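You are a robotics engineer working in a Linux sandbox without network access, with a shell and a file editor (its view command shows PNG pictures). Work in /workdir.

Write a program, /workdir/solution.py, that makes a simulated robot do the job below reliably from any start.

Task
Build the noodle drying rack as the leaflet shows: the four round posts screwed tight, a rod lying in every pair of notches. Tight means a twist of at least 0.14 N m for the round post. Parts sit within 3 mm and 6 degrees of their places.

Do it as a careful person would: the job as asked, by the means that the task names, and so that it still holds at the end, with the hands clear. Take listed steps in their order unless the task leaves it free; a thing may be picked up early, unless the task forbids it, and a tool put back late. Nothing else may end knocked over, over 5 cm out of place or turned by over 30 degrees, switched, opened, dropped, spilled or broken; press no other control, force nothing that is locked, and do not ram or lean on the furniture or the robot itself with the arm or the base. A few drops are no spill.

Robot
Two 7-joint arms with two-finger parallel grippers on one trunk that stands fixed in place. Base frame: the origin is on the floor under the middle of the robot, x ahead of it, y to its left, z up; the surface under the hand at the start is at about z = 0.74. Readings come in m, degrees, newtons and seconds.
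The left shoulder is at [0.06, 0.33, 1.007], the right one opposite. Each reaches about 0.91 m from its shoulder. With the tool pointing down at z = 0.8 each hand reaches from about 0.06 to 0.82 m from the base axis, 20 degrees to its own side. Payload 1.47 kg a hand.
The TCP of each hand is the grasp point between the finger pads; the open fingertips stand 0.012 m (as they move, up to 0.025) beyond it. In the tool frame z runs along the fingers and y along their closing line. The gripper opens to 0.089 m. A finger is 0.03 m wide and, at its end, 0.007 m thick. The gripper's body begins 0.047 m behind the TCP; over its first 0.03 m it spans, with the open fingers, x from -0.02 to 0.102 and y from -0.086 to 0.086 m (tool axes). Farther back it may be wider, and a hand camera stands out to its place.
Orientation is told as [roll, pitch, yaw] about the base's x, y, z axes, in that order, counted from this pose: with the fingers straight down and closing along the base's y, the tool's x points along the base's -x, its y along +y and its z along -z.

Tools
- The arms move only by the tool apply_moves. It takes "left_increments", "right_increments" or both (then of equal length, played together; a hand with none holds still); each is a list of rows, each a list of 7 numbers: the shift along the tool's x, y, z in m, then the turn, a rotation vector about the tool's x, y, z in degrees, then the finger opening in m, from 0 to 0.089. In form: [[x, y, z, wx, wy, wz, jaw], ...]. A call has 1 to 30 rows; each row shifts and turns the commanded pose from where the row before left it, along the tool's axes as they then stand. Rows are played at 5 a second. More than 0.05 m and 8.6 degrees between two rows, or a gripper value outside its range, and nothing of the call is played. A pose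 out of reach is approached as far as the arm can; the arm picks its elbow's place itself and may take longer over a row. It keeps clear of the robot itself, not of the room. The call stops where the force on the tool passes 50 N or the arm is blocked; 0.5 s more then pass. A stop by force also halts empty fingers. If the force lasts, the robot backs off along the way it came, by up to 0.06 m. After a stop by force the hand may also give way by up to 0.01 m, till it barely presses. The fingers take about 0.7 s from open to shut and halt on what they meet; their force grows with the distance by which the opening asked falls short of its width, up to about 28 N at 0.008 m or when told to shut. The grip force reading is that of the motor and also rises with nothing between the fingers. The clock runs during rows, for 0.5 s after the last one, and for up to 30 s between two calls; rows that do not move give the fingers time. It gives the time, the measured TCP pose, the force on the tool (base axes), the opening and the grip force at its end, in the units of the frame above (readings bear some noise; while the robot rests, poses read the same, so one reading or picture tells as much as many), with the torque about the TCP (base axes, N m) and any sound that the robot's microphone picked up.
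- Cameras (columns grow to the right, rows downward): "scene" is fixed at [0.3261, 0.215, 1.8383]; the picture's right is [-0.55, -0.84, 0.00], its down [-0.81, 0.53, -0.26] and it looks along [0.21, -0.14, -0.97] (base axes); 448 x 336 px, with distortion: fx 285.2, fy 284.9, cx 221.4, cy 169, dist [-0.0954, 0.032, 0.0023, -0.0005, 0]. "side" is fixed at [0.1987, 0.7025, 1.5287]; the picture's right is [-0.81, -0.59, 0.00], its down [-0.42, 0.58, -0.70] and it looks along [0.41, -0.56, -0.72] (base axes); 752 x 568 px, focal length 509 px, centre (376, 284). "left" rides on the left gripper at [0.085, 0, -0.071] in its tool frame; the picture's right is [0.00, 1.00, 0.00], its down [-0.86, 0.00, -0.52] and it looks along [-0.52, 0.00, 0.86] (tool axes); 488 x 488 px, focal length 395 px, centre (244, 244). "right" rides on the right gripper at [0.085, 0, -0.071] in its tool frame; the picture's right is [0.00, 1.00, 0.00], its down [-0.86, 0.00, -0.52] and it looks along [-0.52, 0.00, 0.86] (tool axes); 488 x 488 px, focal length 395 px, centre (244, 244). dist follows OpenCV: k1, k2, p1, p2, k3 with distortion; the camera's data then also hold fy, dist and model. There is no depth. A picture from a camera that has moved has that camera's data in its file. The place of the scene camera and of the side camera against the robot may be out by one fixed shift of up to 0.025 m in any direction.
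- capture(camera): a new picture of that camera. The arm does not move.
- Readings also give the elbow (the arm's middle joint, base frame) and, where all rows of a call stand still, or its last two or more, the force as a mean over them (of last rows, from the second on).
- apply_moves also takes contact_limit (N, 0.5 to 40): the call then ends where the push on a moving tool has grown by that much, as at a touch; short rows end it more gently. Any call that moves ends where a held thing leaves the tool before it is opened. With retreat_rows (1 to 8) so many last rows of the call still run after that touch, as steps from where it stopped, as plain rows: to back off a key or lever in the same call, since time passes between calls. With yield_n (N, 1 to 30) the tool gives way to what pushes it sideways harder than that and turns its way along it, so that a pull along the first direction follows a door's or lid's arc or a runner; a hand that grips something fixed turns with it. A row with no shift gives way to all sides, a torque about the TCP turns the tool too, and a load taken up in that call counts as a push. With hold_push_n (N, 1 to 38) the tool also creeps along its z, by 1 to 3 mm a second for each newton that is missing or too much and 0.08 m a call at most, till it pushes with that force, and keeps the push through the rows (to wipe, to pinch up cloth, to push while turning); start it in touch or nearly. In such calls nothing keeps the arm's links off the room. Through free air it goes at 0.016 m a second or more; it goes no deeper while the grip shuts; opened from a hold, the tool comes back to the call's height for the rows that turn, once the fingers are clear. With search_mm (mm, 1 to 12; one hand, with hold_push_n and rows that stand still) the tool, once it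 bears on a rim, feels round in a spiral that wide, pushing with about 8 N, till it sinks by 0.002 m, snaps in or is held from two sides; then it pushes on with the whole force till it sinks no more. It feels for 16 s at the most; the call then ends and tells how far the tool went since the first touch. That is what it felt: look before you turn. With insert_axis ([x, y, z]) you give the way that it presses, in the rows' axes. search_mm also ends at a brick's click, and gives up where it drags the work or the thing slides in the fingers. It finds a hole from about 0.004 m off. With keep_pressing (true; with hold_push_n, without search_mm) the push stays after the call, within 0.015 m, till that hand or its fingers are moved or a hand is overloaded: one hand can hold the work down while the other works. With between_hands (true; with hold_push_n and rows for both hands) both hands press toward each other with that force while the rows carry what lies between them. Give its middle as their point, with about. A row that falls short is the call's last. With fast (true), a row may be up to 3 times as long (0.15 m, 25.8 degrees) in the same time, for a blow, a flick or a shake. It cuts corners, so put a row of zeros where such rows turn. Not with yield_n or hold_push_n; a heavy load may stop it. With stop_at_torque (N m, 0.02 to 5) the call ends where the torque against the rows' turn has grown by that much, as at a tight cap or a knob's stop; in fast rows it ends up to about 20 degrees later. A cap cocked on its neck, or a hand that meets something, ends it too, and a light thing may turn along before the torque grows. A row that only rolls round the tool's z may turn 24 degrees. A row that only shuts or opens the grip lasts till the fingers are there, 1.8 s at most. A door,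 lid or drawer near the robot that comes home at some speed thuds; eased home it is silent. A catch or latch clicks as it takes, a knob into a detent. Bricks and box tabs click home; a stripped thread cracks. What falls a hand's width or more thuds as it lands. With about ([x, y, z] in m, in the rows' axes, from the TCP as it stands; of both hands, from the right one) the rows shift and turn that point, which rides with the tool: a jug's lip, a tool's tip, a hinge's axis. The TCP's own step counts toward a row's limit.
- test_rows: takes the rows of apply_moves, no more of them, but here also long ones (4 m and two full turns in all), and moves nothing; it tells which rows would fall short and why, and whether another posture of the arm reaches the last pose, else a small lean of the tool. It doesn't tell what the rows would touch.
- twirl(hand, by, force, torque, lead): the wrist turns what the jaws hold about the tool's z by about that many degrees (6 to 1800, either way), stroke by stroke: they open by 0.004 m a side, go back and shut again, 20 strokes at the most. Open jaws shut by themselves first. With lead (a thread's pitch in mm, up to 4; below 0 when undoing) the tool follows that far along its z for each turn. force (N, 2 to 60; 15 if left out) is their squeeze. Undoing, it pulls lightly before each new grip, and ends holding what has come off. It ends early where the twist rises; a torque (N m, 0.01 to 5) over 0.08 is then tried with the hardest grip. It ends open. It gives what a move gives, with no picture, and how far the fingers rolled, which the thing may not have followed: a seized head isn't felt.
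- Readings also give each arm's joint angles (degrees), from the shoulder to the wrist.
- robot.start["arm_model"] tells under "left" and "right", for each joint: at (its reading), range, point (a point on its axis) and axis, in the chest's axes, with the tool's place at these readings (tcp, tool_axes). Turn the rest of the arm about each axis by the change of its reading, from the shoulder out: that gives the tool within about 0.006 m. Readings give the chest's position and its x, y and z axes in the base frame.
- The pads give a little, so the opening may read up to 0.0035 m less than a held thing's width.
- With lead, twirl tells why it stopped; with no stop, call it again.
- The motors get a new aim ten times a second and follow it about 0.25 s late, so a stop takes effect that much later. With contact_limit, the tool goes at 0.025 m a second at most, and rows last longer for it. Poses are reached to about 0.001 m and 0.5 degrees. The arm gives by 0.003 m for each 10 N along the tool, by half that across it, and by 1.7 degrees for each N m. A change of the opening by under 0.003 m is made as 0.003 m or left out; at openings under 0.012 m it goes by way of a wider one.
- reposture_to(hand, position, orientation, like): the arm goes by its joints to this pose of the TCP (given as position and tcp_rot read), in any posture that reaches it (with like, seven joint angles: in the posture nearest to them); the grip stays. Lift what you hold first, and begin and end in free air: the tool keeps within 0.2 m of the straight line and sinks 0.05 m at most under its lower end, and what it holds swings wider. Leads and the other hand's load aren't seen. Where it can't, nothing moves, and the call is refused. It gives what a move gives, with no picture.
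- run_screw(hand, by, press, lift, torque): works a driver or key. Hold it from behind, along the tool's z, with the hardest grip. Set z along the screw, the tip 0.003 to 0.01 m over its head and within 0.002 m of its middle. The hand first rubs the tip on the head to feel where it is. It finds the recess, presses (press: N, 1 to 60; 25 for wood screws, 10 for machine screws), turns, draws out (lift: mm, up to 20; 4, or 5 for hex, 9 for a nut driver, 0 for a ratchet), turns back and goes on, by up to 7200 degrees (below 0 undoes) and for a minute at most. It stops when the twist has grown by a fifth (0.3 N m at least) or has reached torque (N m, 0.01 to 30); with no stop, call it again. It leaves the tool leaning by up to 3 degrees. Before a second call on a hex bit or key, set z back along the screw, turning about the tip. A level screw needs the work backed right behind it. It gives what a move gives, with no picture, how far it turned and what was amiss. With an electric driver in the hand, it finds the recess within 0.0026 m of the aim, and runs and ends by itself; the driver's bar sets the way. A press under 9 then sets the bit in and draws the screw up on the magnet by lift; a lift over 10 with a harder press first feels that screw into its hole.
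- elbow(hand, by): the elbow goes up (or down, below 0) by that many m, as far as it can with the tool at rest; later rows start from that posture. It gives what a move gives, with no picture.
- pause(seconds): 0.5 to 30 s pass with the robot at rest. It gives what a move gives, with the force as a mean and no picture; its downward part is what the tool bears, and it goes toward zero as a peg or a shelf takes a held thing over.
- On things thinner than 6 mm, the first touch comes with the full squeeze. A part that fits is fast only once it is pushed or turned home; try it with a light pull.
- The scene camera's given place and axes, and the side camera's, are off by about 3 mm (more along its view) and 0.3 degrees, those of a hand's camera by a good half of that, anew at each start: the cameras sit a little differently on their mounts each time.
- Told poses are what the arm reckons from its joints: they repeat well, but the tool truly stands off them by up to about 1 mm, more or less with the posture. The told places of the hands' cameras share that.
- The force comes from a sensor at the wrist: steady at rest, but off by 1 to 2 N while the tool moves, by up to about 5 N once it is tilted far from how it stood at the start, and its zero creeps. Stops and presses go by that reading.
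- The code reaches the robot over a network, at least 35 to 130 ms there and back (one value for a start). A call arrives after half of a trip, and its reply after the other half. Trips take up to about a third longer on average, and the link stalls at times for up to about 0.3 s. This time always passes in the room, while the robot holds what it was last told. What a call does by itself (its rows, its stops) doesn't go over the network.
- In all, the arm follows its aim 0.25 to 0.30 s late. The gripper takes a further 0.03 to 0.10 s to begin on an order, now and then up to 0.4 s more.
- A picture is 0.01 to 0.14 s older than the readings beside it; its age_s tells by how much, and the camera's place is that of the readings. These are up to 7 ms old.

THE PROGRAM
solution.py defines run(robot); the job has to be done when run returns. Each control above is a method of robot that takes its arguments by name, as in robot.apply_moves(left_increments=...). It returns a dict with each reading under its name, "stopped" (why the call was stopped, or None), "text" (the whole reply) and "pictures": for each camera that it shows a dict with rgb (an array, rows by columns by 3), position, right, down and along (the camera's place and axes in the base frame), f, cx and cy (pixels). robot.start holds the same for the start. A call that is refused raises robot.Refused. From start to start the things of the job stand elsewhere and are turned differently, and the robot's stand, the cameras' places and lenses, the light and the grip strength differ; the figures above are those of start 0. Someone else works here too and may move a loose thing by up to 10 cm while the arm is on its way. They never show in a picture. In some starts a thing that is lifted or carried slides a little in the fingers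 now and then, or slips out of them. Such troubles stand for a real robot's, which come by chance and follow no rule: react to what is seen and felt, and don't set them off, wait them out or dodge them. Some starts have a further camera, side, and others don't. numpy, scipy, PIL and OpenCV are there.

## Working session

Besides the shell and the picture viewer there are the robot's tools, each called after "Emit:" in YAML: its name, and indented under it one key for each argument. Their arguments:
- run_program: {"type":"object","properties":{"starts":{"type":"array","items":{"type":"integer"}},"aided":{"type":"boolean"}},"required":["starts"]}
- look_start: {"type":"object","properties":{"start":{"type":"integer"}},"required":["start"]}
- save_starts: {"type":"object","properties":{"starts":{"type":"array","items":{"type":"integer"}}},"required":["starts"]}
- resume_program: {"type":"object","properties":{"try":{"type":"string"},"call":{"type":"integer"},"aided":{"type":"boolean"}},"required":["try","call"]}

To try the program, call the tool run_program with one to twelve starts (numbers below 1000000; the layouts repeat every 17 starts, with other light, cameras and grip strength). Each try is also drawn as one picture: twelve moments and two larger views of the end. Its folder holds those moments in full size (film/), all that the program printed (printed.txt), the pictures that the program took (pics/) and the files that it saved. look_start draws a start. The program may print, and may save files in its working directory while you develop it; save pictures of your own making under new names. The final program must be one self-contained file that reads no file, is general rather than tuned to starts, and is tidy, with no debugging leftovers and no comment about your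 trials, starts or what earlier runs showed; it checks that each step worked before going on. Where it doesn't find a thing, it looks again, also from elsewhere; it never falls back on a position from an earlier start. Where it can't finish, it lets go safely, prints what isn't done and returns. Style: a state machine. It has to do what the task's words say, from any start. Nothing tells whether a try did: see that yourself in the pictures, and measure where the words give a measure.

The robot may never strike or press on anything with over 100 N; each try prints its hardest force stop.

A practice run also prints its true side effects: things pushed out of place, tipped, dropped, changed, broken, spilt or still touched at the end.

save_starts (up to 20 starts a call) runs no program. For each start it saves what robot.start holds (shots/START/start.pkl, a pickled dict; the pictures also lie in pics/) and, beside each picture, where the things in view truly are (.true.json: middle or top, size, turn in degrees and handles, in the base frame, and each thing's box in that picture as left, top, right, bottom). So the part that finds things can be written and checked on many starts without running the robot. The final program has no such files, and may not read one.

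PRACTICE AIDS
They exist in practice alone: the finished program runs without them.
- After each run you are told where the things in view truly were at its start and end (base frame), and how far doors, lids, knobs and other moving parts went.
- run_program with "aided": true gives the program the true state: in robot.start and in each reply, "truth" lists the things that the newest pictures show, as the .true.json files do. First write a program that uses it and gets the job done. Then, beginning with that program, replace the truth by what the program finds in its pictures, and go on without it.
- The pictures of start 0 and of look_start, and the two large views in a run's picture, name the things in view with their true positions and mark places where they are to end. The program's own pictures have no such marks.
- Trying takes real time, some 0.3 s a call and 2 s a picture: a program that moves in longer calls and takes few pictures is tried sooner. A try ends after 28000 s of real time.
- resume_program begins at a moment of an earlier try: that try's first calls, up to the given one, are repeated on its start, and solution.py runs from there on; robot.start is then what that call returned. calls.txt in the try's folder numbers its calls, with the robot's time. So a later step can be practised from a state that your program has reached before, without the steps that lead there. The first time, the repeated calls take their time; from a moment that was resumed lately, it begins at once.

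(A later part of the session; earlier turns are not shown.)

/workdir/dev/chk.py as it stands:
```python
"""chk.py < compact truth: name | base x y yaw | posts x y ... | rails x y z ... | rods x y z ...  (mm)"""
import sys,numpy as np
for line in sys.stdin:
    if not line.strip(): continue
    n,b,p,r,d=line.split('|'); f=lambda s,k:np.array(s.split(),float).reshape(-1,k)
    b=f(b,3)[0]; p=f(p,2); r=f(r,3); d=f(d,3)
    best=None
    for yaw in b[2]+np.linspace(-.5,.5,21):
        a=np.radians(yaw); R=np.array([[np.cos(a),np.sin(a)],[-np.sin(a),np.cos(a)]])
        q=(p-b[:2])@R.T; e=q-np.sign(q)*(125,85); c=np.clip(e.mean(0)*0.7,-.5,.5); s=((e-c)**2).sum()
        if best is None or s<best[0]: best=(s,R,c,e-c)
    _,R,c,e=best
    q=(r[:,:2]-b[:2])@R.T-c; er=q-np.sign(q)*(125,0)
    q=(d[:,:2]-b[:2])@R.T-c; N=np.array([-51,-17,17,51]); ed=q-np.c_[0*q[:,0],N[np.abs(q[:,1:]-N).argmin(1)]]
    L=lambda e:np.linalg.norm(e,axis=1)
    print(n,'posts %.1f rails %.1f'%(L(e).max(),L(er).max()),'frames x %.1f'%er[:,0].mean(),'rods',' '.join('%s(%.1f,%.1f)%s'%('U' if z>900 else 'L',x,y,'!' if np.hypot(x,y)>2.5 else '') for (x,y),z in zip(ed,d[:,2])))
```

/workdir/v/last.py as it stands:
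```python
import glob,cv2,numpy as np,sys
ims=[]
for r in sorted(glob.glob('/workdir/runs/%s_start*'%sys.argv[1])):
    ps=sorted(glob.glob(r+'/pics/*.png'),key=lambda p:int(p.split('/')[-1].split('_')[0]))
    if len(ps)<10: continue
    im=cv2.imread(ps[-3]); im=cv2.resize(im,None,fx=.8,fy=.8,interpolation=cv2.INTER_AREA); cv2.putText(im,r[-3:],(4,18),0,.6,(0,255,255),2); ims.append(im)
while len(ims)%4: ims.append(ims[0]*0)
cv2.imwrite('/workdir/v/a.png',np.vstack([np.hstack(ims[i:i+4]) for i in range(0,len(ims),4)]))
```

Emit:
run_program:
  starts: [180,189,190,191,192,193,194,195,196,197,198,199]

```text
start 180: the program ran to its end; ended at 1795 s after 889 calls; force stops 0; side effects: none; picture: runs/045_start180/film.png
truly, at the start (base frame, m): noodle rack base middle [0.693, 0.041, 0.753], turned -92.0 degrees; square post middle [0.793, -0.19, 0.817], turned -90.0 degrees; square post middle [0.793, -0.25, 0.817], turned -90.0 degrees; square post middle [0.793, -0.31, 0.817], turned -90.0 degrees; square post middle [0.793, -0.37, 0.817], turned -90.0 degrees; notched rail middle [0.598, -0.19, 0.76], turned -90.0 degrees; notched rail middle [0.598, -0.25, 0.76], turned -90.0 degrees; notched rail middle [0.598, -0.31, 0.76], turned -90.0 degrees; notched rail middle [0.584, -0.373, 0.76], turned 95.0 degrees; drying rod middle [0.655, 0.472, 0.762], turned 0.0 degrees; drying rod middle [0.655, 0.44, 0.762], turned 0.0 degrees; drying rod middle [0.655, 0.408, 0.762], turned 0.0 degrees; drying rod middle [0.655, 0.376, 0.762], turned 0.0 degrees; drying rod middle [0.655, 0.344, 0.762], turned 0.0 degrees; drying rod middle [0.655, 0.312, 0.762], turned 0.0 degrees; drying rod middle [0.655, 0.28, 0.762], turned 0.0 degrees
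truly, at the end (base frame, m): noodle rack base middle [0.649, 0.037, 0.753], turned -79.0 degrees; square post middle [0.709, 0.176, 0.82], turned -82.0 degrees; square post middle [0.542, 0.144, 0.82], turned -82.0 degrees; square post middle [0.756, -0.07, 0.82], turned -83.0 degrees; square post middle [0.589, -0.102, 0.82], turned -83.0 degrees; notched rail middle [0.626, 0.16, 0.873], turned -79.0 degrees; notched rail middle [0.673, -0.086, 0.873], turned -79.0 degrees; notched rail middle [0.625, 0.159, 0.984], turned -79.0 degrees; notched rail middle [0.673, -0.087, 0.984], turned 101.0 degrees; drying rod middle [0.6, 0.025, 0.994], turned -79.0 degrees; drying rod middle [0.634, 0.032, 0.994], turned -79.0 degrees; drying rod middle [0.665, 0.038, 0.994], turned -79.0 degrees; drying rod middle [0.699, 0.045, 0.994], turned -79.0 degrees; drying rod middle [0.6, 0.028, 0.883], turned -79.0 degrees; drying rod middle [0.633, 0.033, 0.883], turned -79.0 degrees; drying rod middle [0.667, 0.04, 0.883], turned -79.0 degrees
the rack is built

start 189: the program ran to its end; ended at 1679 s after 855 calls; force stops 0; side effects: none; picture: runs/045_start189/film.png
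truly, at the start (base frame, m): noodle rack base middle [0.672, -0.064, 0.753], turned -165.0 degrees; square post middle [0.793, -0.29, 0.817], turned -90.0 degrees; square post middle [0.793, -0.35, 0.817], turned -90.0 degrees; square post middle [0.793, -0.41, 0.817], turned -90.0 degrees; square post middle [0.793, -0.47, 0.817], turned -90.0 degrees; notched rail middle [0.601, -0.271, 0.76], turned 83.0 degrees; notched rail middle [0.598, -0.35, 0.76], turned -90.0 degrees; notched rail middle [0.598, -0.41, 0.76], turned -90.0 degrees; notched rail middle [0.583, -0.497, 0.76], turned 69.0 degrees; drying rod middle [0.672, 0.372, 0.762], turned 1.0 degrees; drying rod middle [0.672, 0.34, 0.762], turned 1.0 degrees; drying rod middle [0.673, 0.308, 0.762], turned 1.0 degrees; drying rod middle [0.673, 0.276, 0.762], turned 1.0 degrees; drying rod middle [0.674, 0.244, 0.762], turned 1.0 degrees; drying rod middle [0.674, 0.212, 0.762], turned 1.0 degrees; drying rod middle [0.674, 0.18, 0.762], turned 1.0 degrees
truly, at the end (base frame, m): noodle rack base middle [0.607, -0.045, 0.753], turned 171.0 degrees; square post middle [0.744, 0.019, 0.82], turned -102.0 degrees; square post middle [0.717, -0.149, 0.82], turned -102.0 degrees; square post middle [0.497, 0.058, 0.82], turned -12.0 degrees; square post middle [0.47, -0.11, 0.82], turned -102.0 degrees; notched rail middle [0.731, -0.063, 0.873], turned 172.0 degrees; notched rail middle [0.485, -0.025, 0.873], turned -9.0 degrees; notched rail middle [0.484, -0.025, 0.984], turned -9.0 degrees; notched rail middle [0.731, -0.066, 0.984], turned 171.0 degrees; drying rod middle [0.615, 0.004, 0.994], turned -9.0 degrees; drying rod middle [0.611, -0.029, 0.994], turned -9.0 degrees; drying rod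 middle [0.606, -0.062, 0.994], turned -9.0 degrees; drying rod middle [0.6, -0.095, 0.994], turned -9.0 degrees; drying rod middle [0.615, 0.006, 0.883], turned -9.0 degrees; drying rod middle [0.61, -0.027, 0.883], turned -9.0 degrees; drying rod middle [0.605, -0.06, 0.883], turned -9.0 degrees
the rack is built

start 190: the program ran to its end; ended at 1796 s after 890 calls; force stops 0; side effects: none; picture: runs/045_start190/film.png
truly, at the start (base frame, m): noodle rack base middle [0.578, -0.02, 0.753], turned -91.0 degrees; square post middle [0.693, -0.24, 0.817], turned -90.0 degrees; square post middle [0.693, -0.3, 0.817], turned -90.0 degrees; square post middle [0.693, -0.36, 0.817], turned -90.0 degrees; square post middle [0.693, -0.42, 0.817], turned -90.0 degrees; notched rail middle [0.514, -0.211, 0.76], turned -93.0 degrees; notched rail middle [0.479, -0.307, 0.76], turned 85.0 degrees; notched rail middle [0.498, -0.36, 0.76], turned -90.0 degrees; notched rail middle [0.498, -0.42, 0.76], turned -90.0 degrees; drying rod middle [0.558, 0.423, 0.762], turned -1.0 degrees; drying rod middle [0.557, 0.391, 0.762], turned -1.0 degrees; drying rod middle [0.557, 0.359, 0.762], turned -1.0 degrees; drying rod middle [0.556, 0.327, 0.762], turned -1.0 degrees; drying rod middle [0.556, 0.295, 0.762], turned -1.0 degrees; drying rod middle [0.555, 0.263, 0.762], turned -1.0 degrees; drying rod middle [0.555, 0.231, 0.762], turned -1.0 degrees
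truly, at the end (base frame, m): noodle rack base middle [0.578, -0.02, 0.753], turned -91.0 degrees; square post middle [0.665, 0.103, 0.82], turned -94.0 degrees; square post middle [0.661, -0.147, 0.82], turned -93.0 degrees; square post middle [0.495, 0.106, 0.82], turned -4.0 degrees; square post middle [0.491, -0.144, 0.82], turned -94.0 degrees; notched rail middle [0.58, 0.105, 0.984], turned -91.0 degrees; notched rail middle [0.581, 0.105, 0.873], turned 89.0 degrees; notched rail middle [0.577, -0.145, 0.984], turned -91.0 degrees; notched rail middle [0.576, -0.146, 0.873], turned -91.0 degrees; drying rod middle [0.528, -0.018, 0.994], turned -91.0 degrees; drying rod middle [0.562, -0.018, 0.994], turned -91.0 degrees; drying rod middle [0.595, -0.02, 0.994], turned -91.0 degrees; drying rod middle [0.629, -0.021, 0.994], turned -91.0 degrees; drying rod middle [0.527, -0.02, 0.883], turned -91.0 degrees; drying rod middle [0.561, -0.02, 0.883], turned -91.0 degrees; drying rod middle [0.595, -0.021, 0.883], turned -91.0 degrees
step 4, rod at [0.0, 0.051, 0.117] on the base: not seated
a rail is not where it was seen
step 6, rail at [0.125, 0.0, 0.206] on the base: not seated
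the rack is built

start 191: the program ran to its end; ended at 1584 s after 767 calls; force stops 0; side effects: none; picture: runs/045_start191/film.png
truly, at the start (base frame, m): noodle rack base middle [0.517, 0.093, 0.753], turned 11.0 degrees; square post middle [0.643, -0.14, 0.817], turned -90.0 degrees; square post middle [0.643, -0.2, 0.817], turned -90.0 degrees; square post middle [0.643, -0.26, 0.817], turned -90.0 degrees; square post middle [0.643, -0.32, 0.817], turned -90.0 degrees; notched rail middle [0.448, -0.14, 0.76], turned -90.0 degrees; notched rail middle [0.448, -0.2, 0.76], turned -90.0 degrees; notched rail middle [0.448, -0.26, 0.76], turned -90.0 degrees; notched rail middle [0.42, -0.337, 0.76], turned -78.0 degrees; drying rod middle [0.516, 0.524, 0.762], turned -2.0 degrees; drying rod middle [0.515, 0.492, 0.762], turned -2.0 degrees; drying rod middle [0.514, 0.46, 0.762], turned -2.0 degrees; drying rod middle [0.513, 0.428, 0.762], turned -2.0 degrees; drying rod middle [0.511, 0.396, 0.762], turned -2.0 degrees; drying rod middle [0.51, 0.364, 0.762], turned -2.0 degrees; drying rod middle [0.509, 0.332, 0.762], turned -2.0 degrees
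truly, at the end (base frame, m): noodle rack base middle [0.523, 0.04, 0.753], turned -2.0 degrees; square post middle [0.652, 0.12, 0.82], turned -95.0 degrees; square post middle [0.645, -0.05, 0.82], turned -95.0 degrees; square post middle [0.402, 0.13, 0.82], turned -6.0 degrees; square post middle [0.395, -0.039, 0.82], turned -96.0 degrees; notched rail middle [0.65, 0.036, 0.873], turned 178.0 degrees; notched rail middle [0.399, 0.046, 0.873], turned -2.0 degrees; notched rail middle [0.648, 0.035, 0.984], turned 177.0 degrees; notched rail middle [0.399, 0.047, 0.984], turned -2.0 degrees; drying rod middle [0.526, 0.093, 0.994], turned -3.0 degrees; drying rod middle [0.524, 0.058, 0.994], turned -3.0 degrees; drying rod middle [0.523, 0.025, 0.994], turned -3.0 degrees; drying rod middle [0.522, -0.01, 0.994], turned -3.0 degrees; drying rod middle [0.526, 0.093, 0.883], turned -2.0 degrees; drying rod middle [0.524, 0.059, 0.883], turned -2.0 degrees; drying rod middle [0.522, 0.025, 0.883], turned -2.0 degrees
the rack is built

start 192: the program ran to its end; ended at 1965 s after 997 calls; force stops 0; side effects: none; picture: runs/045_start192/film.png
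truly, at the start (base frame, m): noodle rack base middle [0.547, -0.049, 0.753], turned -95.0 degrees; square post middle [0.693, -0.29, 0.817], turned -90.0 degrees; square post middle [0.693, -0.35, 0.817], turned -90.0 degrees; square post middle [0.693, -0.41, 0.817], turned -90.0 degrees; square post middle [0.693, -0.47, 0.817], turned -90.0 degrees; notched rail middle [0.528, -0.252, 0.76], turned -89.0 degrees; notched rail middle [0.475, -0.351, 0.76], turned 103.0 degrees; notched rail middle [0.498, -0.41, 0.76], turned -90.0 degrees; notched rail middle [0.569, -0.544, 0.751], turned 92.0 degrees; drying rod middle [0.592, 0.411, 0.749], turned -1.0 degrees; drying rod middle [0.555, 0.34, 0.762], turned 0.0 degrees; drying rod middle [0.555, 0.308, 0.762], turned 0.0 degrees; drying rod middle [0.555, 0.276, 0.762], turned 0.0 degrees; drying rod middle [0.555, 0.244, 0.762], turned 0.0 degrees; drying rod middle [0.555, 0.212, 0.762], turned 0.0 degrees; drying rod middle [0.555, 0.18, 0.762], turned 0.0 degrees
truly, at the end (base frame, m): noodle rack base middle [0.548, -0.049, 0.753], turned -95.0 degrees; square post middle [0.643, 0.068, 0.82], turned -98.0 degrees; square post middle [0.473, 0.082, 0.82], turned -8.0 degrees; square post middle [0.622, -0.181, 0.82], turned -98.0 degrees; square post middle [0.452, -0.167, 0.82], turned -98.0 degrees; notched rail middle [0.538, -0.175, 0.873], turned -95.0 degrees; notched rail middle [0.559, 0.075, 0.984], turned 85.0 degrees; notched rail middle [0.538, -0.174, 0.984], turned -95.0 degrees; notched rail middle [0.559, 0.075, 0.873], turned 85.0 degrees; drying rod middle [0.6, -0.054, 0.883], turned -95.0 degrees; drying rod middle [0.498, -0.044, 0.994], turned -95.0 degrees; drying rod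 middle [0.532, -0.048, 0.994], turned -95.0 degrees; drying rod middle [0.566, -0.05, 0.994], turned -95.0 degrees; drying rod middle [0.6, -0.054, 0.994], turned -95.0 degrees; drying rod middle [0.499, -0.045, 0.883], turned -95.0 degrees; drying rod middle [0.566, -0.05, 0.883], turned -95.0 degrees
the rack is built

start 193: the program ran to its end; ended at 1599 s after 760 calls; force stops 0; side effects: none; picture: runs/045_start193/film.png
truly, at the start (base frame, m): noodle rack base middle [0.594, 0.092, 0.753], turned -85.0 degrees; square post middle [0.693, -0.14, 0.817], turned -90.0 degrees; square post middle [0.693, -0.2, 0.817], turned -90.0 degrees; square post middle [0.693, -0.26, 0.817], turned -90.0 degrees; square post middle [0.693, -0.32, 0.817], turned -90.0 degrees; notched rail middle [0.49, -0.116, 0.76], turned -78.0 degrees; notched rail middle [0.498, -0.2, 0.76], turned -90.0 degrees; notched rail middle [0.486, -0.242, 0.76], turned 91.0 degrees; notched rail middle [0.498, -0.32, 0.76], turned -90.0 degrees; drying rod middle [0.576, 0.523, 0.762], turned 1.0 degrees; drying rod middle [0.576, 0.491, 0.762], turned 1.0 degrees; drying rod middle [0.577, 0.459, 0.762], turned 1.0 degrees; drying rod middle [0.577, 0.427, 0.762], turned 1.0 degrees; drying rod middle [0.578, 0.395, 0.762], turned 1.0 degrees; drying rod middle [0.578, 0.363, 0.762], turned 1.0 degrees; drying rod middle [0.579, 0.331, 0.762], turned 1.0 degrees
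truly, at the end (base frame, m): noodle rack base middle [0.594, 0.092, 0.753], turned -85.0 degrees; square post middle [0.668, 0.224, 0.82], turned -88.0 degrees; square post middle [0.69, -0.025, 0.82], turned -88.0 degrees; square post middle [0.498, 0.209, 0.82], turned 2.0 degrees; square post middle [0.521, -0.04, 0.82], turned -88.0 degrees; notched rail middle [0.583, 0.216, 0.873], turned -84.0 degrees; notched rail middle [0.584, 0.217, 0.984], turned -85.0 degrees; notched rail middle [0.606, -0.032, 0.984], turned 95.0 degrees; notched rail middle [0.606, -0.032, 0.873], turned -85.0 degrees; drying rod middle [0.545, 0.088, 0.994], turned -85.0 degrees; drying rod middle [0.579, 0.091, 0.994], turned -85.0 degrees; drying rod middle [0.613, 0.094, 0.994], turned -85.0 degrees; drying rod middle [0.645, 0.097, 0.994], turned -85.0 degrees; drying rod middle [0.544, 0.089, 0.883], turned -85.0 degrees; drying rod middle [0.578, 0.091, 0.883], turned -85.0 degrees; drying rod middle [0.612, 0.094, 0.883], turned -85.0 degrees
the rack is built

start 194: the program ran to its end; ended at 1662 s after 815 calls; force stops 0; side effects: none; picture: runs/045_start194/film.png
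truly, at the start (base frame, m): noodle rack base middle [0.659, 0.108, 0.753], turned -91.0 degrees; square post middle [0.743, -0.14, 0.817], turned -90.0 degrees; square post middle [0.743, -0.2, 0.817], turned -90.0 degrees; square post middle [0.743, -0.26, 0.817], turned -90.0 degrees; square post middle [0.743, -0.32, 0.817], turned -90.0 degrees; notched rail middle [0.548, -0.14, 0.76], turned -90.0 degrees; notched rail middle [0.548, -0.2, 0.76], turned -90.0 degrees; notched rail middle [0.505, -0.26, 0.76], turned -91.0 degrees; notched rail middle [0.525, -0.345, 0.76], turned -89.0 degrees; drying rod middle [0.605, 0.522, 0.762], turned 0.0 degrees; drying rod middle [0.605, 0.49, 0.762], turned 0.0 degrees; drying rod middle [0.605, 0.458, 0.762], turned 0.0 degrees; drying rod middle [0.605, 0.426, 0.762], turned 0.0 degrees; drying rod middle [0.605, 0.394, 0.762], turned 0.0 degrees; drying rod middle [0.605, 0.362, 0.762], turned 0.0 degrees; drying rod middle [0.605, 0.33, 0.762], turned 0.0 degrees
truly, at the end (base frame, m): noodle rack base middle [0.602, 0.097, 0.753], turned -77.0 degrees; square post middle [0.657, 0.238, 0.82], turned -81.0 degrees; square post middle [0.712, -0.006, 0.82], turned -81.0 degrees; square post middle [0.491, 0.201, 0.82], turned -81.0 degrees; square post middle [0.546, -0.043, 0.82], turned -81.0 degrees; notched rail middle [0.576, 0.219, 0.873], turned -78.0 degrees; notched rail middle [0.63, -0.025, 0.873], turned -77.0 degrees; notched rail middle [0.575, 0.219, 0.984], turned -77.0 degrees; notched rail middle [0.629, -0.024, 0.984], turned -77.0 degrees; drying rod middle [0.552, 0.086, 0.994], turned -77.0 degrees; drying rod middle [0.586, 0.094, 0.994], turned -77.0 degrees; drying rod middle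 [0.619, 0.101, 0.994], turned -77.0 degrees; drying rod middle [0.652, 0.109, 0.994], turned -77.0 degrees; drying rod middle [0.553, 0.087, 0.883], turned -77.0 degrees; drying rod middle [0.587, 0.093, 0.883], turned -78.0 degrees; drying rod middle [0.653, 0.109, 0.883], turned -78.0 degrees
the rack is built

start 195: the program ran to its end; ended at 1734 s after 836 calls; force stops 0; side effects: none; picture: runs/045_start195/film.png
truly, at the start (base frame, m): noodle rack base middle [0.66, 0.092, 0.753], turned -80.0 degrees; square post middle [0.743, -0.14, 0.817], turned -90.0 degrees; square post middle [0.743, -0.2, 0.817], turned -90.0 degrees; square post middle [0.743, -0.26, 0.817], turned -90.0 degrees; square post middle [0.743, -0.32, 0.817], turned -90.0 degrees; notched rail middle [0.548, -0.14, 0.76], turned -90.0 degrees; notched rail middle [0.548, -0.2, 0.76], turned -90.0 degrees; notched rail middle [0.548, -0.26, 0.76], turned -90.0 degrees; notched rail middle [0.548, -0.32, 0.76], turned -90.0 degrees; drying rod middle [0.592, 0.525, 0.762], turned 1.0 degrees; drying rod middle [0.592, 0.493, 0.762], turned 1.0 degrees; drying rod middle [0.593, 0.461, 0.762], turned 1.0 degrees; drying rod middle [0.593, 0.429, 0.762], turned 1.0 degrees; drying rod middle [0.593, 0.397, 0.762], turned 1.0 degrees; drying rod middle [0.594, 0.365, 0.762], turned 1.0 degrees; drying rod middle [0.594, 0.333, 0.762], turned 1.0 degrees
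truly, at the end (base frame, m): noodle rack base middle [0.609, 0.09, 0.753], turned -76.0 degrees; square post middle [0.661, 0.232, 0.82], turned -79.0 degrees; square post middle [0.722, -0.011, 0.82], turned -79.0 degrees; square post middle [0.496, 0.19, 0.82], turned -79.0 degrees; square post middle [0.558, -0.052, 0.82], turned -79.0 degrees; notched rail middle [0.579, 0.211, 0.873], turned -75.0 degrees; notched rail middle [0.641, -0.032, 0.873], turned -76.0 degrees; notched rail middle [0.579, 0.21, 0.984], turned -76.0 degrees; notched rail middle [0.641, -0.032, 0.984], turned -76.0 degrees; drying rod middle [0.56, 0.075, 0.994], turned -76.0 degrees; drying rod middle [0.594, 0.084, 0.994], turned -76.0 degrees; drying rod middle [0.627, 0.093, 0.994], turned -75.0 degrees; drying rod middle [0.659, 0.101, 0.994], turned -75.0 degrees; drying rod middle [0.56, 0.077, 0.883], turned -76.0 degrees; drying rod middle [0.593, 0.086, 0.883], turned -76.0 degrees; drying rod middle [0.627, 0.094, 0.883], turned -76.0 degrees
the rack is built

start 196: the program ran to its end; ended at 1939 s after 1004 calls; force stops 0; side effects: none; picture: runs/045_start196/film.png
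truly, at the start (base frame, m): noodle rack base middle [0.658, -0.021, 0.753], turned -1.0 degrees; square post middle [0.793, -0.24, 0.817], turned -90.0 degrees; square post middle [0.793, -0.3, 0.817], turned -90.0 degrees; square post middle [0.793, -0.36, 0.817], turned -90.0 degrees; square post middle [0.793, -0.42, 0.817], turned -90.0 degrees; notched rail middle [0.598, -0.24, 0.76], turned -90.0 degrees; notched rail middle [0.598, -0.3, 0.76], turned -90.0 degrees; notched rail middle [0.575, -0.346, 0.76], turned -88.0 degrees; notched rail middle [0.565, -0.466, 0.76], turned -71.0 degrees; drying rod middle [0.655, 0.422, 0.762], turned 0.0 degrees; drying rod middle [0.655, 0.39, 0.762], turned 0.0 degrees; drying rod middle [0.655, 0.358, 0.762], turned 0.0 degrees; drying rod middle [0.655, 0.326, 0.762], turned 0.0 degrees; drying rod middle [0.655, 0.294, 0.762], turned 0.0 degrees; drying rod middle [0.655, 0.262, 0.762], turned 0.0 degrees; drying rod middle [0.655, 0.23, 0.762], turned 0.0 degrees
truly, at the end (base frame, m): noodle rack base middle [0.627, -0.005, 0.753], turned -24.0 degrees; square post middle [0.707, -0.133, 0.82], turned -117.0 degrees; square post middle [0.776, 0.022, 0.82], turned -27.0 degrees; square post middle [0.548, 0.124, 0.82], turned -28.0 degrees; square post middle [0.479, -0.031, 0.82], turned -27.0 degrees; notched rail middle [0.513, 0.047, 0.873], turned -24.0 degrees; notched rail middle [0.743, -0.055, 0.984], turned -24.0 degrees; notched rail middle [0.514, 0.047, 0.984], turned -24.0 degrees; notched rail middle [0.741, -0.055, 0.873], turned -23.0 degrees; drying rod middle [0.649, 0.042, 0.994], turned -24.0 degrees; drying rod middle [0.635, 0.011, 0.994], turned -24.0 degrees; drying rod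 middle [0.621, -0.02, 0.994], turned -24.0 degrees; drying rod middle [0.607, -0.051, 0.994], turned -24.0 degrees; drying rod middle [0.649, 0.043, 0.883], turned -24.0 degrees; drying rod middle [0.635, 0.012, 0.883], turned -24.0 degrees; drying rod middle [0.621, -0.019, 0.883], turned -24.0 degrees
stopped while trying to bring it over its place and look at both: stopped in row 6 (right hand): the held thing left the tool; the commanded pose is now the measured one
a round post slipped out of the fingers
stopped while trying to bring it over its place and look at both: stopped in row 12 (right hand): the held thing left the tool; the commanded pose is now the measured one
a rail slipped out of the fingers
the rack is built

start 197: the program ran to its end; ended at 1701 s after 845 calls; force stops 0; side effects: none; picture: runs/045_start197/film.png
truly, at the start (base frame, m): noodle rack base middle [0.693, 0.04, 0.753], turned -92.0 degrees; square post middle [0.793, -0.19, 0.817], turned -90.0 degrees; square post middle [0.793, -0.25, 0.817], turned -90.0 degrees; square post middle [0.793, -0.31, 0.817], turned -90.0 degrees; square post middle [0.793, -0.37, 0.817], turned -90.0 degrees; notched rail middle [0.598, -0.19, 0.76], turned -90.0 degrees; notched rail middle [0.598, -0.25, 0.76], turned -90.0 degrees; notched rail middle [0.598, -0.31, 0.76], turned -90.0 degrees; notched rail middle [0.584, -0.373, 0.76], turned 95.0 degrees; drying rod middle [0.655, 0.472, 0.762], turned 0.0 degrees; drying rod middle [0.655, 0.44, 0.762], turned 0.0 degrees; drying rod middle [0.655, 0.408, 0.762], turned 0.0 degrees; drying rod middle [0.655, 0.376, 0.762], turned 0.0 degrees; drying rod middle [0.655, 0.344, 0.762], turned 0.0 degrees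; drying rod middle [0.655, 0.312, 0.762], turned 0.0 degrees; drying rod middle [0.655, 0.28, 0.762], turned 0.0 degrees
truly, at the end (base frame, m): noodle rack base middle [0.632, 0.032, 0.753], turned -77.0 degrees; square post middle [0.688, 0.172, 0.82], turned -81.0 degrees; square post middle [0.522, 0.136, 0.82], turned -81.0 degrees; square post middle [0.742, -0.072, 0.82], turned -81.0 degrees; square post middle [0.576, -0.108, 0.82], turned -81.0 degrees; notched rail middle [0.605, 0.154, 0.873], turned -77.0 degrees; notched rail middle [0.66, -0.09, 0.873], turned -78.0 degrees; notched rail middle [0.604, 0.154, 0.984], turned -77.0 degrees; notched rail middle [0.659, -0.091, 0.984], turned 103.0 degrees; drying rod middle [0.582, 0.019, 0.994], turned -77.0 degrees; drying rod middle [0.615, 0.027, 0.994], turned -77.0 degrees; drying rod middle [0.649, 0.035, 0.994], turned -77.0 degrees; drying rod middle [0.682, 0.042, 0.994], turned -77.0 degrees; drying rod middle [0.583, 0.019, 0.883], turned -77.0 degrees; drying rod middle [0.616, 0.027, 0.883], turned -77.0 degrees; drying rod middle [0.648, 0.036, 0.883], turned -77.0 degrees
the rack is built

start 198: the program ran to its end; ended at 1773 s after 903 calls; force stops 0; side effects: none; picture: runs/045_start198/film.png
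truly, at the start (base frame, m): noodle rack base middle [0.632, 0.043, 0.753], turned -74.0 degrees; square post middle [0.793, -0.19, 0.817], turned -90.0 degrees; square post middle [0.793, -0.25, 0.817], turned -90.0 degrees; square post middle [0.793, -0.31, 0.817], turned -90.0 degrees; square post middle [0.793, -0.37, 0.817], turned -90.0 degrees; notched rail middle [0.598, -0.19, 0.76], turned -90.0 degrees; notched rail middle [0.598, -0.25, 0.76], turned -90.0 degrees; notched rail middle [0.598, -0.31, 0.76], turned -90.0 degrees; notched rail middle [0.598, -0.37, 0.76], turned -90.0 degrees; drying rod middle [0.655, 0.472, 0.762], turned 0.0 degrees; drying rod middle [0.655, 0.44, 0.762], turned 0.0 degrees; drying rod middle [0.655, 0.408, 0.762], turned 0.0 degrees; drying rod middle [0.655, 0.376, 0.762], turned 0.0 degrees; drying rod middle [0.655, 0.344, 0.762], turned 0.0 degrees; drying rod middle [0.655, 0.312, 0.762], turned 0.0 degrees; drying rod middle [0.655, 0.28, 0.762], turned 0.0 degrees
truly, at the end (base frame, m): noodle rack base middle [0.632, 0.043, 0.753], turned -74.0 degrees; square post middle [0.679, 0.187, 0.82], turned -77.0 degrees; square post middle [0.516, 0.14, 0.82], turned -77.0 degrees; square post middle [0.748, -0.053, 0.82], turned -77.0 degrees; square post middle [0.585, -0.1, 0.82], turned -77.0 degrees; notched rail middle [0.598, 0.164, 0.873], turned -73.0 degrees; notched rail middle [0.668, -0.077, 0.873], turned -74.0 degrees; notched rail middle [0.598, 0.164, 0.984], turned -74.0 degrees; notched rail middle [0.667, -0.077, 0.984], turned -74.0 degrees; drying rod middle [0.583, 0.03, 0.994], turned -74.0 degrees; drying rod middle [0.616, 0.039, 0.994], turned -74.0 degrees; drying rod middle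 [0.649, 0.048, 0.994], turned -74.0 degrees; drying rod middle [0.681, 0.057, 0.994], turned -74.0 degrees; drying rod middle [0.584, 0.029, 0.883], turned -74.0 degrees; drying rod middle [0.616, 0.039, 0.883], turned -74.0 degrees; drying rod middle [0.65, 0.049, 0.883], turned -74.0 degrees
stopped while trying to bring it over its place and look at both: stopped in row 19 (right hand): the held thing left the tool; the commanded pose is now the measured one
a rail slipped out of the fingers
the rack is built

start 199: the program ran to its end; ended at 1615 s after 809 calls; force stops 0; side effects: none; picture: runs/045_start199/film.png
truly, at the start (base frame, m): noodle rack base middle [0.63, -0.016, 0.753], turned -96.0 degrees; square post middle [0.743, -0.24, 0.817], turned -90.0 degrees; square post middle [0.743, -0.3, 0.817], turned -90.0 degrees; square post middle [0.743, -0.36, 0.817], turned -90.0 degrees; square post middle [0.743, -0.42, 0.817], turned -90.0 degrees; notched rail middle [0.548, -0.24, 0.76], turned -90.0 degrees; notched rail middle [0.548, -0.3, 0.76], turned -90.0 degrees; notched rail middle [0.548, -0.36, 0.76], turned -90.0 degrees; notched rail middle [0.548, -0.42, 0.76], turned -90.0 degrees; drying rod middle [0.621, 0.425, 0.762], turned -1.0 degrees; drying rod middle [0.621, 0.393, 0.762], turned -1.0 degrees; drying rod middle [0.621, 0.361, 0.762], turned -1.0 degrees; drying rod middle [0.62, 0.329, 0.762], turned -1.0 degrees; drying rod middle [0.62, 0.297, 0.762], turned -1.0 degrees; drying rod middle [0.619, 0.265, 0.762], turned -1.0 degrees; drying rod middle [0.619, 0.233, 0.762], turned -1.0 degrees
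truly, at the end (base frame, m): noodle rack base middle [0.63, -0.016, 0.753], turned -96.0 degrees; square post middle [0.727, 0.1, 0.82], turned -99.0 degrees; square post middle [0.558, 0.117, 0.82], turned -9.0 degrees; square post middle [0.702, -0.149, 0.82], turned -99.0 degrees; square post middle [0.532, -0.131, 0.82], turned -99.0 degrees; notched rail middle [0.643, 0.108, 0.873], turned -95.0 degrees; notched rail middle [0.618, -0.141, 0.873], turned -96.0 degrees; notched rail middle [0.642, 0.108, 0.984], turned -96.0 degrees; notched rail middle [0.617, -0.141, 0.984], turned -96.0 degrees; drying rod middle [0.578, -0.012, 0.994], turned -96.0 degrees; drying rod middle [0.612, -0.015, 0.994], turned -95.0 degrees; drying rod middle [0.646, -0.018, 0.994], turned -96.0 degrees; drying rod middle [0.681, -0.022, 0.994], turned -96.0 degrees; drying rod middle [0.579, -0.011, 0.883], turned -96.0 degrees; drying rod middle [0.613, -0.014, 0.883], turned -96.0 degrees; drying rod middle [0.647, -0.017, 0.883], turned -96.0 degrees
the rack is built
```

```bash
cd /workdir && pkill -f "seq 1 200"; cat > v/b045.txt <<'E'
180|649 37 -79|709 176 542 144 756 -70 589 -102|626 160 873 673 -86 873 625 159 984 673 -87 984|600 25 994 634 32 994 665 38 994 699 45 994 600 28 883 633 33 883 667 40 883
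189|607 -45 171|744 19 717 -149 497 58 470 -110|731 -63 873 485 -25 873 484 -25 984 731 -66 984|615 4 994 611 -29 994 606 -62 994 600 -95 994 615 6 883 610 -27 883 605 -60 883
190|578 -20 -91|665 103 661 -147 495 106 491 -144|580 105 984 581 105 873 577 -145 984 576 -146 873|528 -18 994 562 -18 994 595 -20 994 629 -21 994 527 -20 883 561 -20 883 595 -21 883
191|523 40 -2|652 120 645 -50 402 130 395 -39|650 36 873 399 46 873 648 35 984 399 47 984|526 93 994 524 58 994 523 25 994 522 -10 994 526 93 883 524 59 883 522 25 883
192|548 -49 -95|643 68 473 82 622 -181 452 -167|538 -175 873 559 75 984 538 -174 984 559 75 873|600 -54 883 498 -44 994 532 -48 994 566 -50 994 600 -54 994 499 -45 883 566 -50 883
193|594 92 -85|668 224 690 -25 498 209 521 -40|583 216 873 584 217 984 606 -32 984 606 -32 873|545 88 994 579 91 994 613 94 994 645 97 994 544 89 883 578 91 883 612 94 883
194|602 97 -77|657 238 712 -6 491 201 546 -43|576 219 873 630 -25 873 575 219 984 629 -24 984|552 86 994 586 94 994 619 101 994 652 109 994 553 87 883 587 93 883 653 109 883
195|609 90 -76|661 232 722 -11 496 190 558 -52|579 211 873 641 -32 873 579 210 984 641 -32 984|560 75 994 594 84 994 627 93 994 659 101 994 560 77 883 593 86 883 627 94 883
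196|627 -5 -24|707 -133 776 22 548 124 479 -31|513 47 873 743 -55 984 514 47 984 741 -55 873|649 42 994 635 11 994 621 -20 994 607 -51 994 649 43 883 635 12 883 621 -19 883
197|632 32 -77|688 172 522 136 742 -72 576 -108|605 154 873 660 -90 873 604 154 984 659 -91 984|582 19 994 615 27 994 649 35 994 682 42 994 583 19 883 616 27 883 648 36 883
198|632 43 -74|679 187 516 140 748 -53 585 -100|598 164 873 668 -77 873 598 164 984 667 -77 984|583 30 994 616 39 994 649 48 994 681 57 994 584 29 883 616 39 883 650 49 883
199|630 -16 -96|727 100 558 117 702 -149 532 -131|643 108 873 618 -141 873 642 108 984 617 -141 984|578 -12 994 612 -15 994 646 -18 994 681 -22 994 579 -11 883 613 -14 883 647 -17 883
E
python3 dev/chk.py < v/b045.txt; awk '{if($3<m||NR==1){m=$3;l=$0}}END{print "least free:",l}' v/mem.txt; sed -n '5p;40p;80p' v/mem.txt; cmp solution.py runs/045_start199/solution.py && echo same-file
sed -i 's/ps\[-3\]/ps[-int(sys.argv[2])]/' v/last.py; python3 v/last.py 045 2
```

```text
180 posts 0.2 rails 1.3 frames x 0.5 rods U(2.6,0.6)! U(2.1,1.3) U(2.0,-1.1) U(1.6,-0.4) L(-0.4,1.2) L(0.9,0.5) L(0.4,1.2)
189 posts 0.3 rails 2.0 frames x -0.6 rods U(-0.2,1.0) U(-1.4,0.2) U(-1.6,-0.4) U(-0.9,-0.9) L(0.1,-1.0) L(-0.1,-1.6) L(-0.3,-2.2)
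190 posts 0.3 rails 1.1 frames x -0.1 rods U(-1.5,1.0) U(-2.1,1.0) U(-0.6,-0.0) U(-0.2,0.0) L(0.5,0.0) L(-0.1,-0.0) L(0.4,0.0)
191 posts 0.5 rails 2.1 frames x 0.6 rods U(0.4,1.9) U(-0.1,0.8) U(0.3,1.8) U(0.8,0.8) L(0.4,1.9) L(-0.1,1.8) L(-0.7,1.8)
192 posts 0.5 rails 1.4 frames x 0.3 rods L(0.3,1.6) U(-1.2,1.1) U(-0.0,1.3) U(-0.9,1.3) U(0.3,1.6) L(-0.3,2.2) L(-0.9,1.3)
193 posts 0.4 rails 1.2 frames x -0.2 rods U(-0.4,1.7) U(-0.4,1.8) U(-0.3,1.9) U(-0.4,0.1) L(-1.5,0.8) L(-0.5,0.8) L(-0.4,0.9)
194 posts 0.5 rails 1.8 frames x 0.3 rods U(0.2,0.1) U(-0.2,1.0) U(0.2,0.7) U(-0.3,0.7) L(-0.6,1.3) L(1.0,1.8) L(-0.1,1.7)
195 posts 0.6 rails 1.3 frames x 0.8 rods U(2.3,-0.3) U(1.9,0.9) U(1.3,1.1) U(1.4,0.0) L(0.4,0.2) L(-0.3,0.4) L(0.3,1.3)
196 posts 0.5 rails 1.6 frames x 0.1 rods U(0.8,0.4) U(0.6,0.4) U(0.5,0.4) U(0.3,0.4) L(0.4,1.3) L(0.2,1.3) L(0.0,1.3)
197 posts 0.4 rails 1.0 frames x 0.2 rods U(1.9,-0.6) U(1.2,-0.7) U(0.8,0.2) U(1.1,-0.0) L(2.1,0.3) L(1.4,0.3) L(-0.4,-0.5)
198 posts 0.4 rails 1.5 frames x 0.1 rods U(-0.7,0.2) U(-0.2,0.4) U(0.2,0.6) U(0.4,-0.1) L(0.5,0.9) L(-0.2,0.4) L(-0.5,1.9)
199 posts 0.7 rails 1.2 frames x 0.7 rods U(1.5,-0.9) U(1.0,-0.8) U(0.5,-0.7) U(0.9,0.5) L(0.4,-0.1) L(-0.1,0.1) L(-0.6,0.2)
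least free: 14:09:22 3246 738 290 288 286 285 282 277 269 258 254 252 250 249 
14:06:41 1880 2104 211 206 200 193 191 184 182 107 101 101 100 100 
14:18:24 3128 856 282 273 272 271 265 263 256 253 251 251 248 240 
14:31:46 1174 2810 321 283 263 15 15 15 15 4 4 4 4 4 
same-file
```

View /workdir/v/a.png

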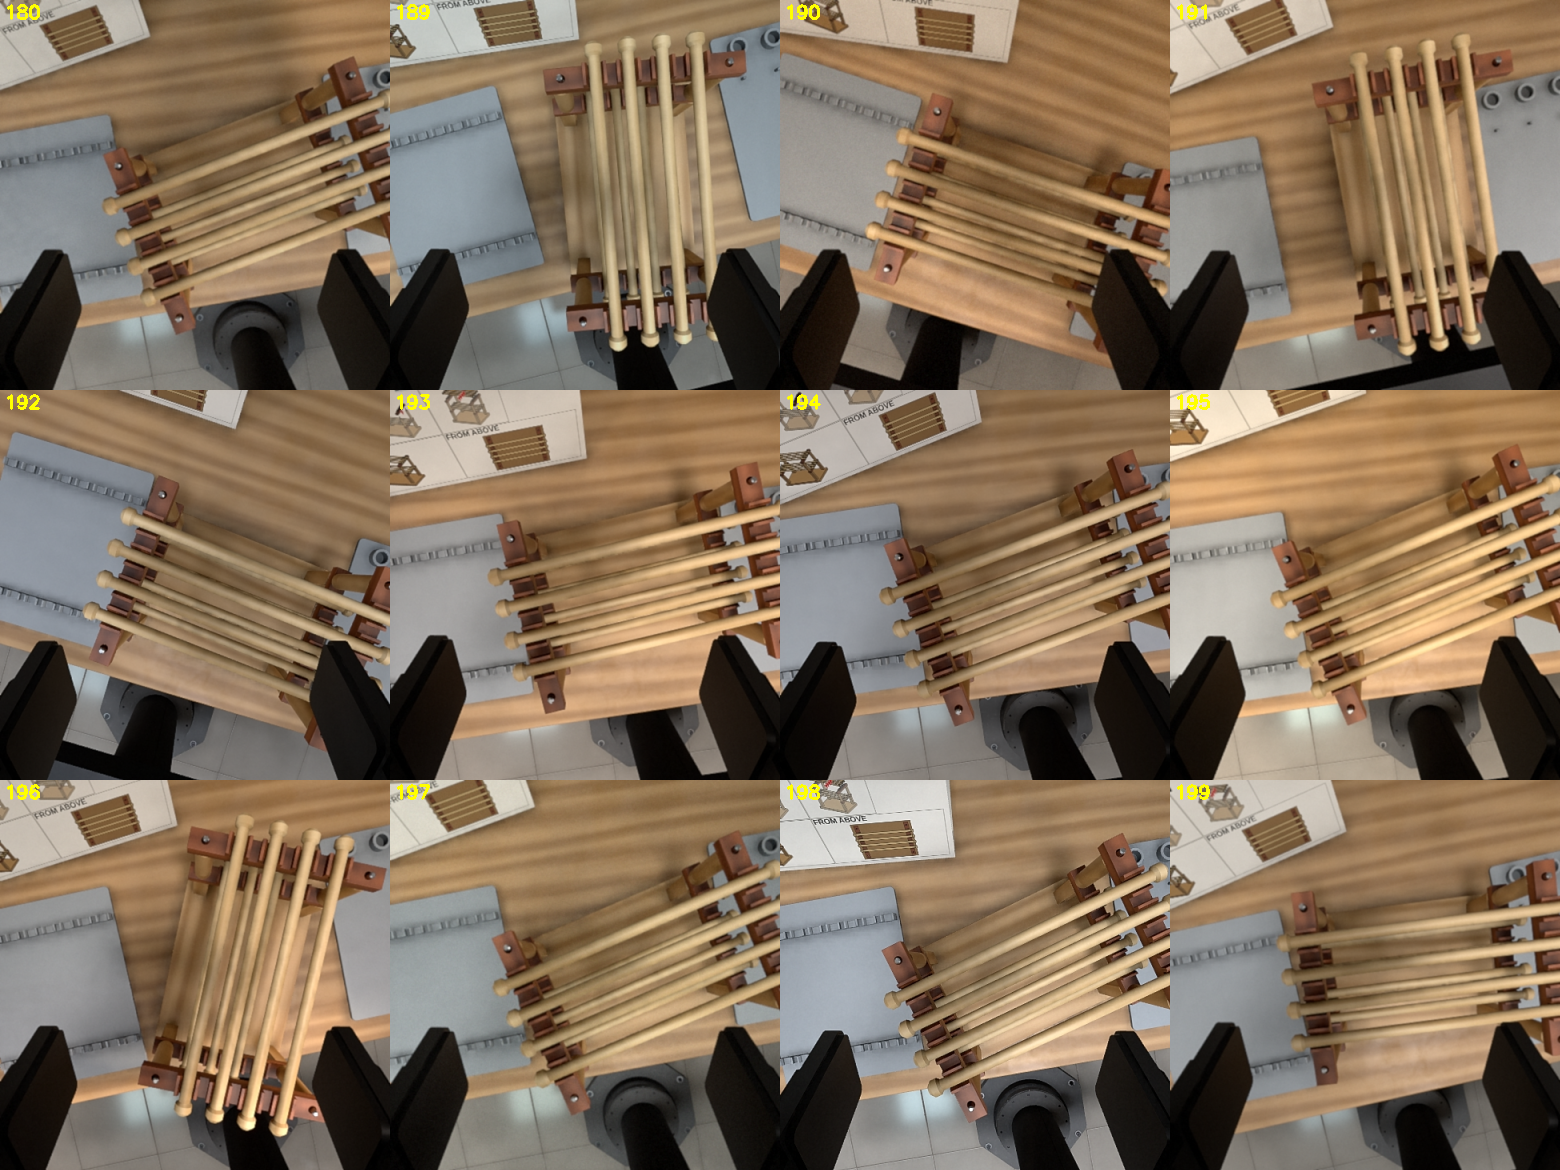

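```bash
cd /workdir && cmp solution.py runs/045_start190/solution.py && echo "identical to the tested file"; grep -nE "^(import|from) " solution.py; grep -nE "open\(|pickle|truth|DEV|TODO|np\.(save|load)|imwrite|imread|sleep" solution.py || echo "no file access or debug leftovers"; grep -n "print(" solution.py | cut -c1-130; tail -3 solution.py
```

```text
identical to the tested file
7:import contextlib
8:import enum
9:import functools
10:import itertools
11:from collections import namedtuple
13:import cv2
14:import numpy as np
15:from scipy.spatial.transform import Rotation
no file access or debug leftovers
1247:                print(f"{slot}: not seen there")
1253:                    print(f"{slot}: not seated")
1800:                print(f"stopped while trying to {state.value}: {trouble}")
1889:        print(f"a {part.shape.name} is not where it was seen")
1939:            print(f"not found: {missing}")
1991:        print(f"{slot}: no way to get a part there")
2189:            print(f"{slot}: it does not go in")
2272:            print(f"{slot}: it does not get tight")
2312:            print(f"a {arm.load.shape.name} slipped out of the fingers")
2343:        print("\n".join(f"not done: {fault}" for fault in faults) or "the rack is built")

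def run(robot):
    Builder(robot).run()
```

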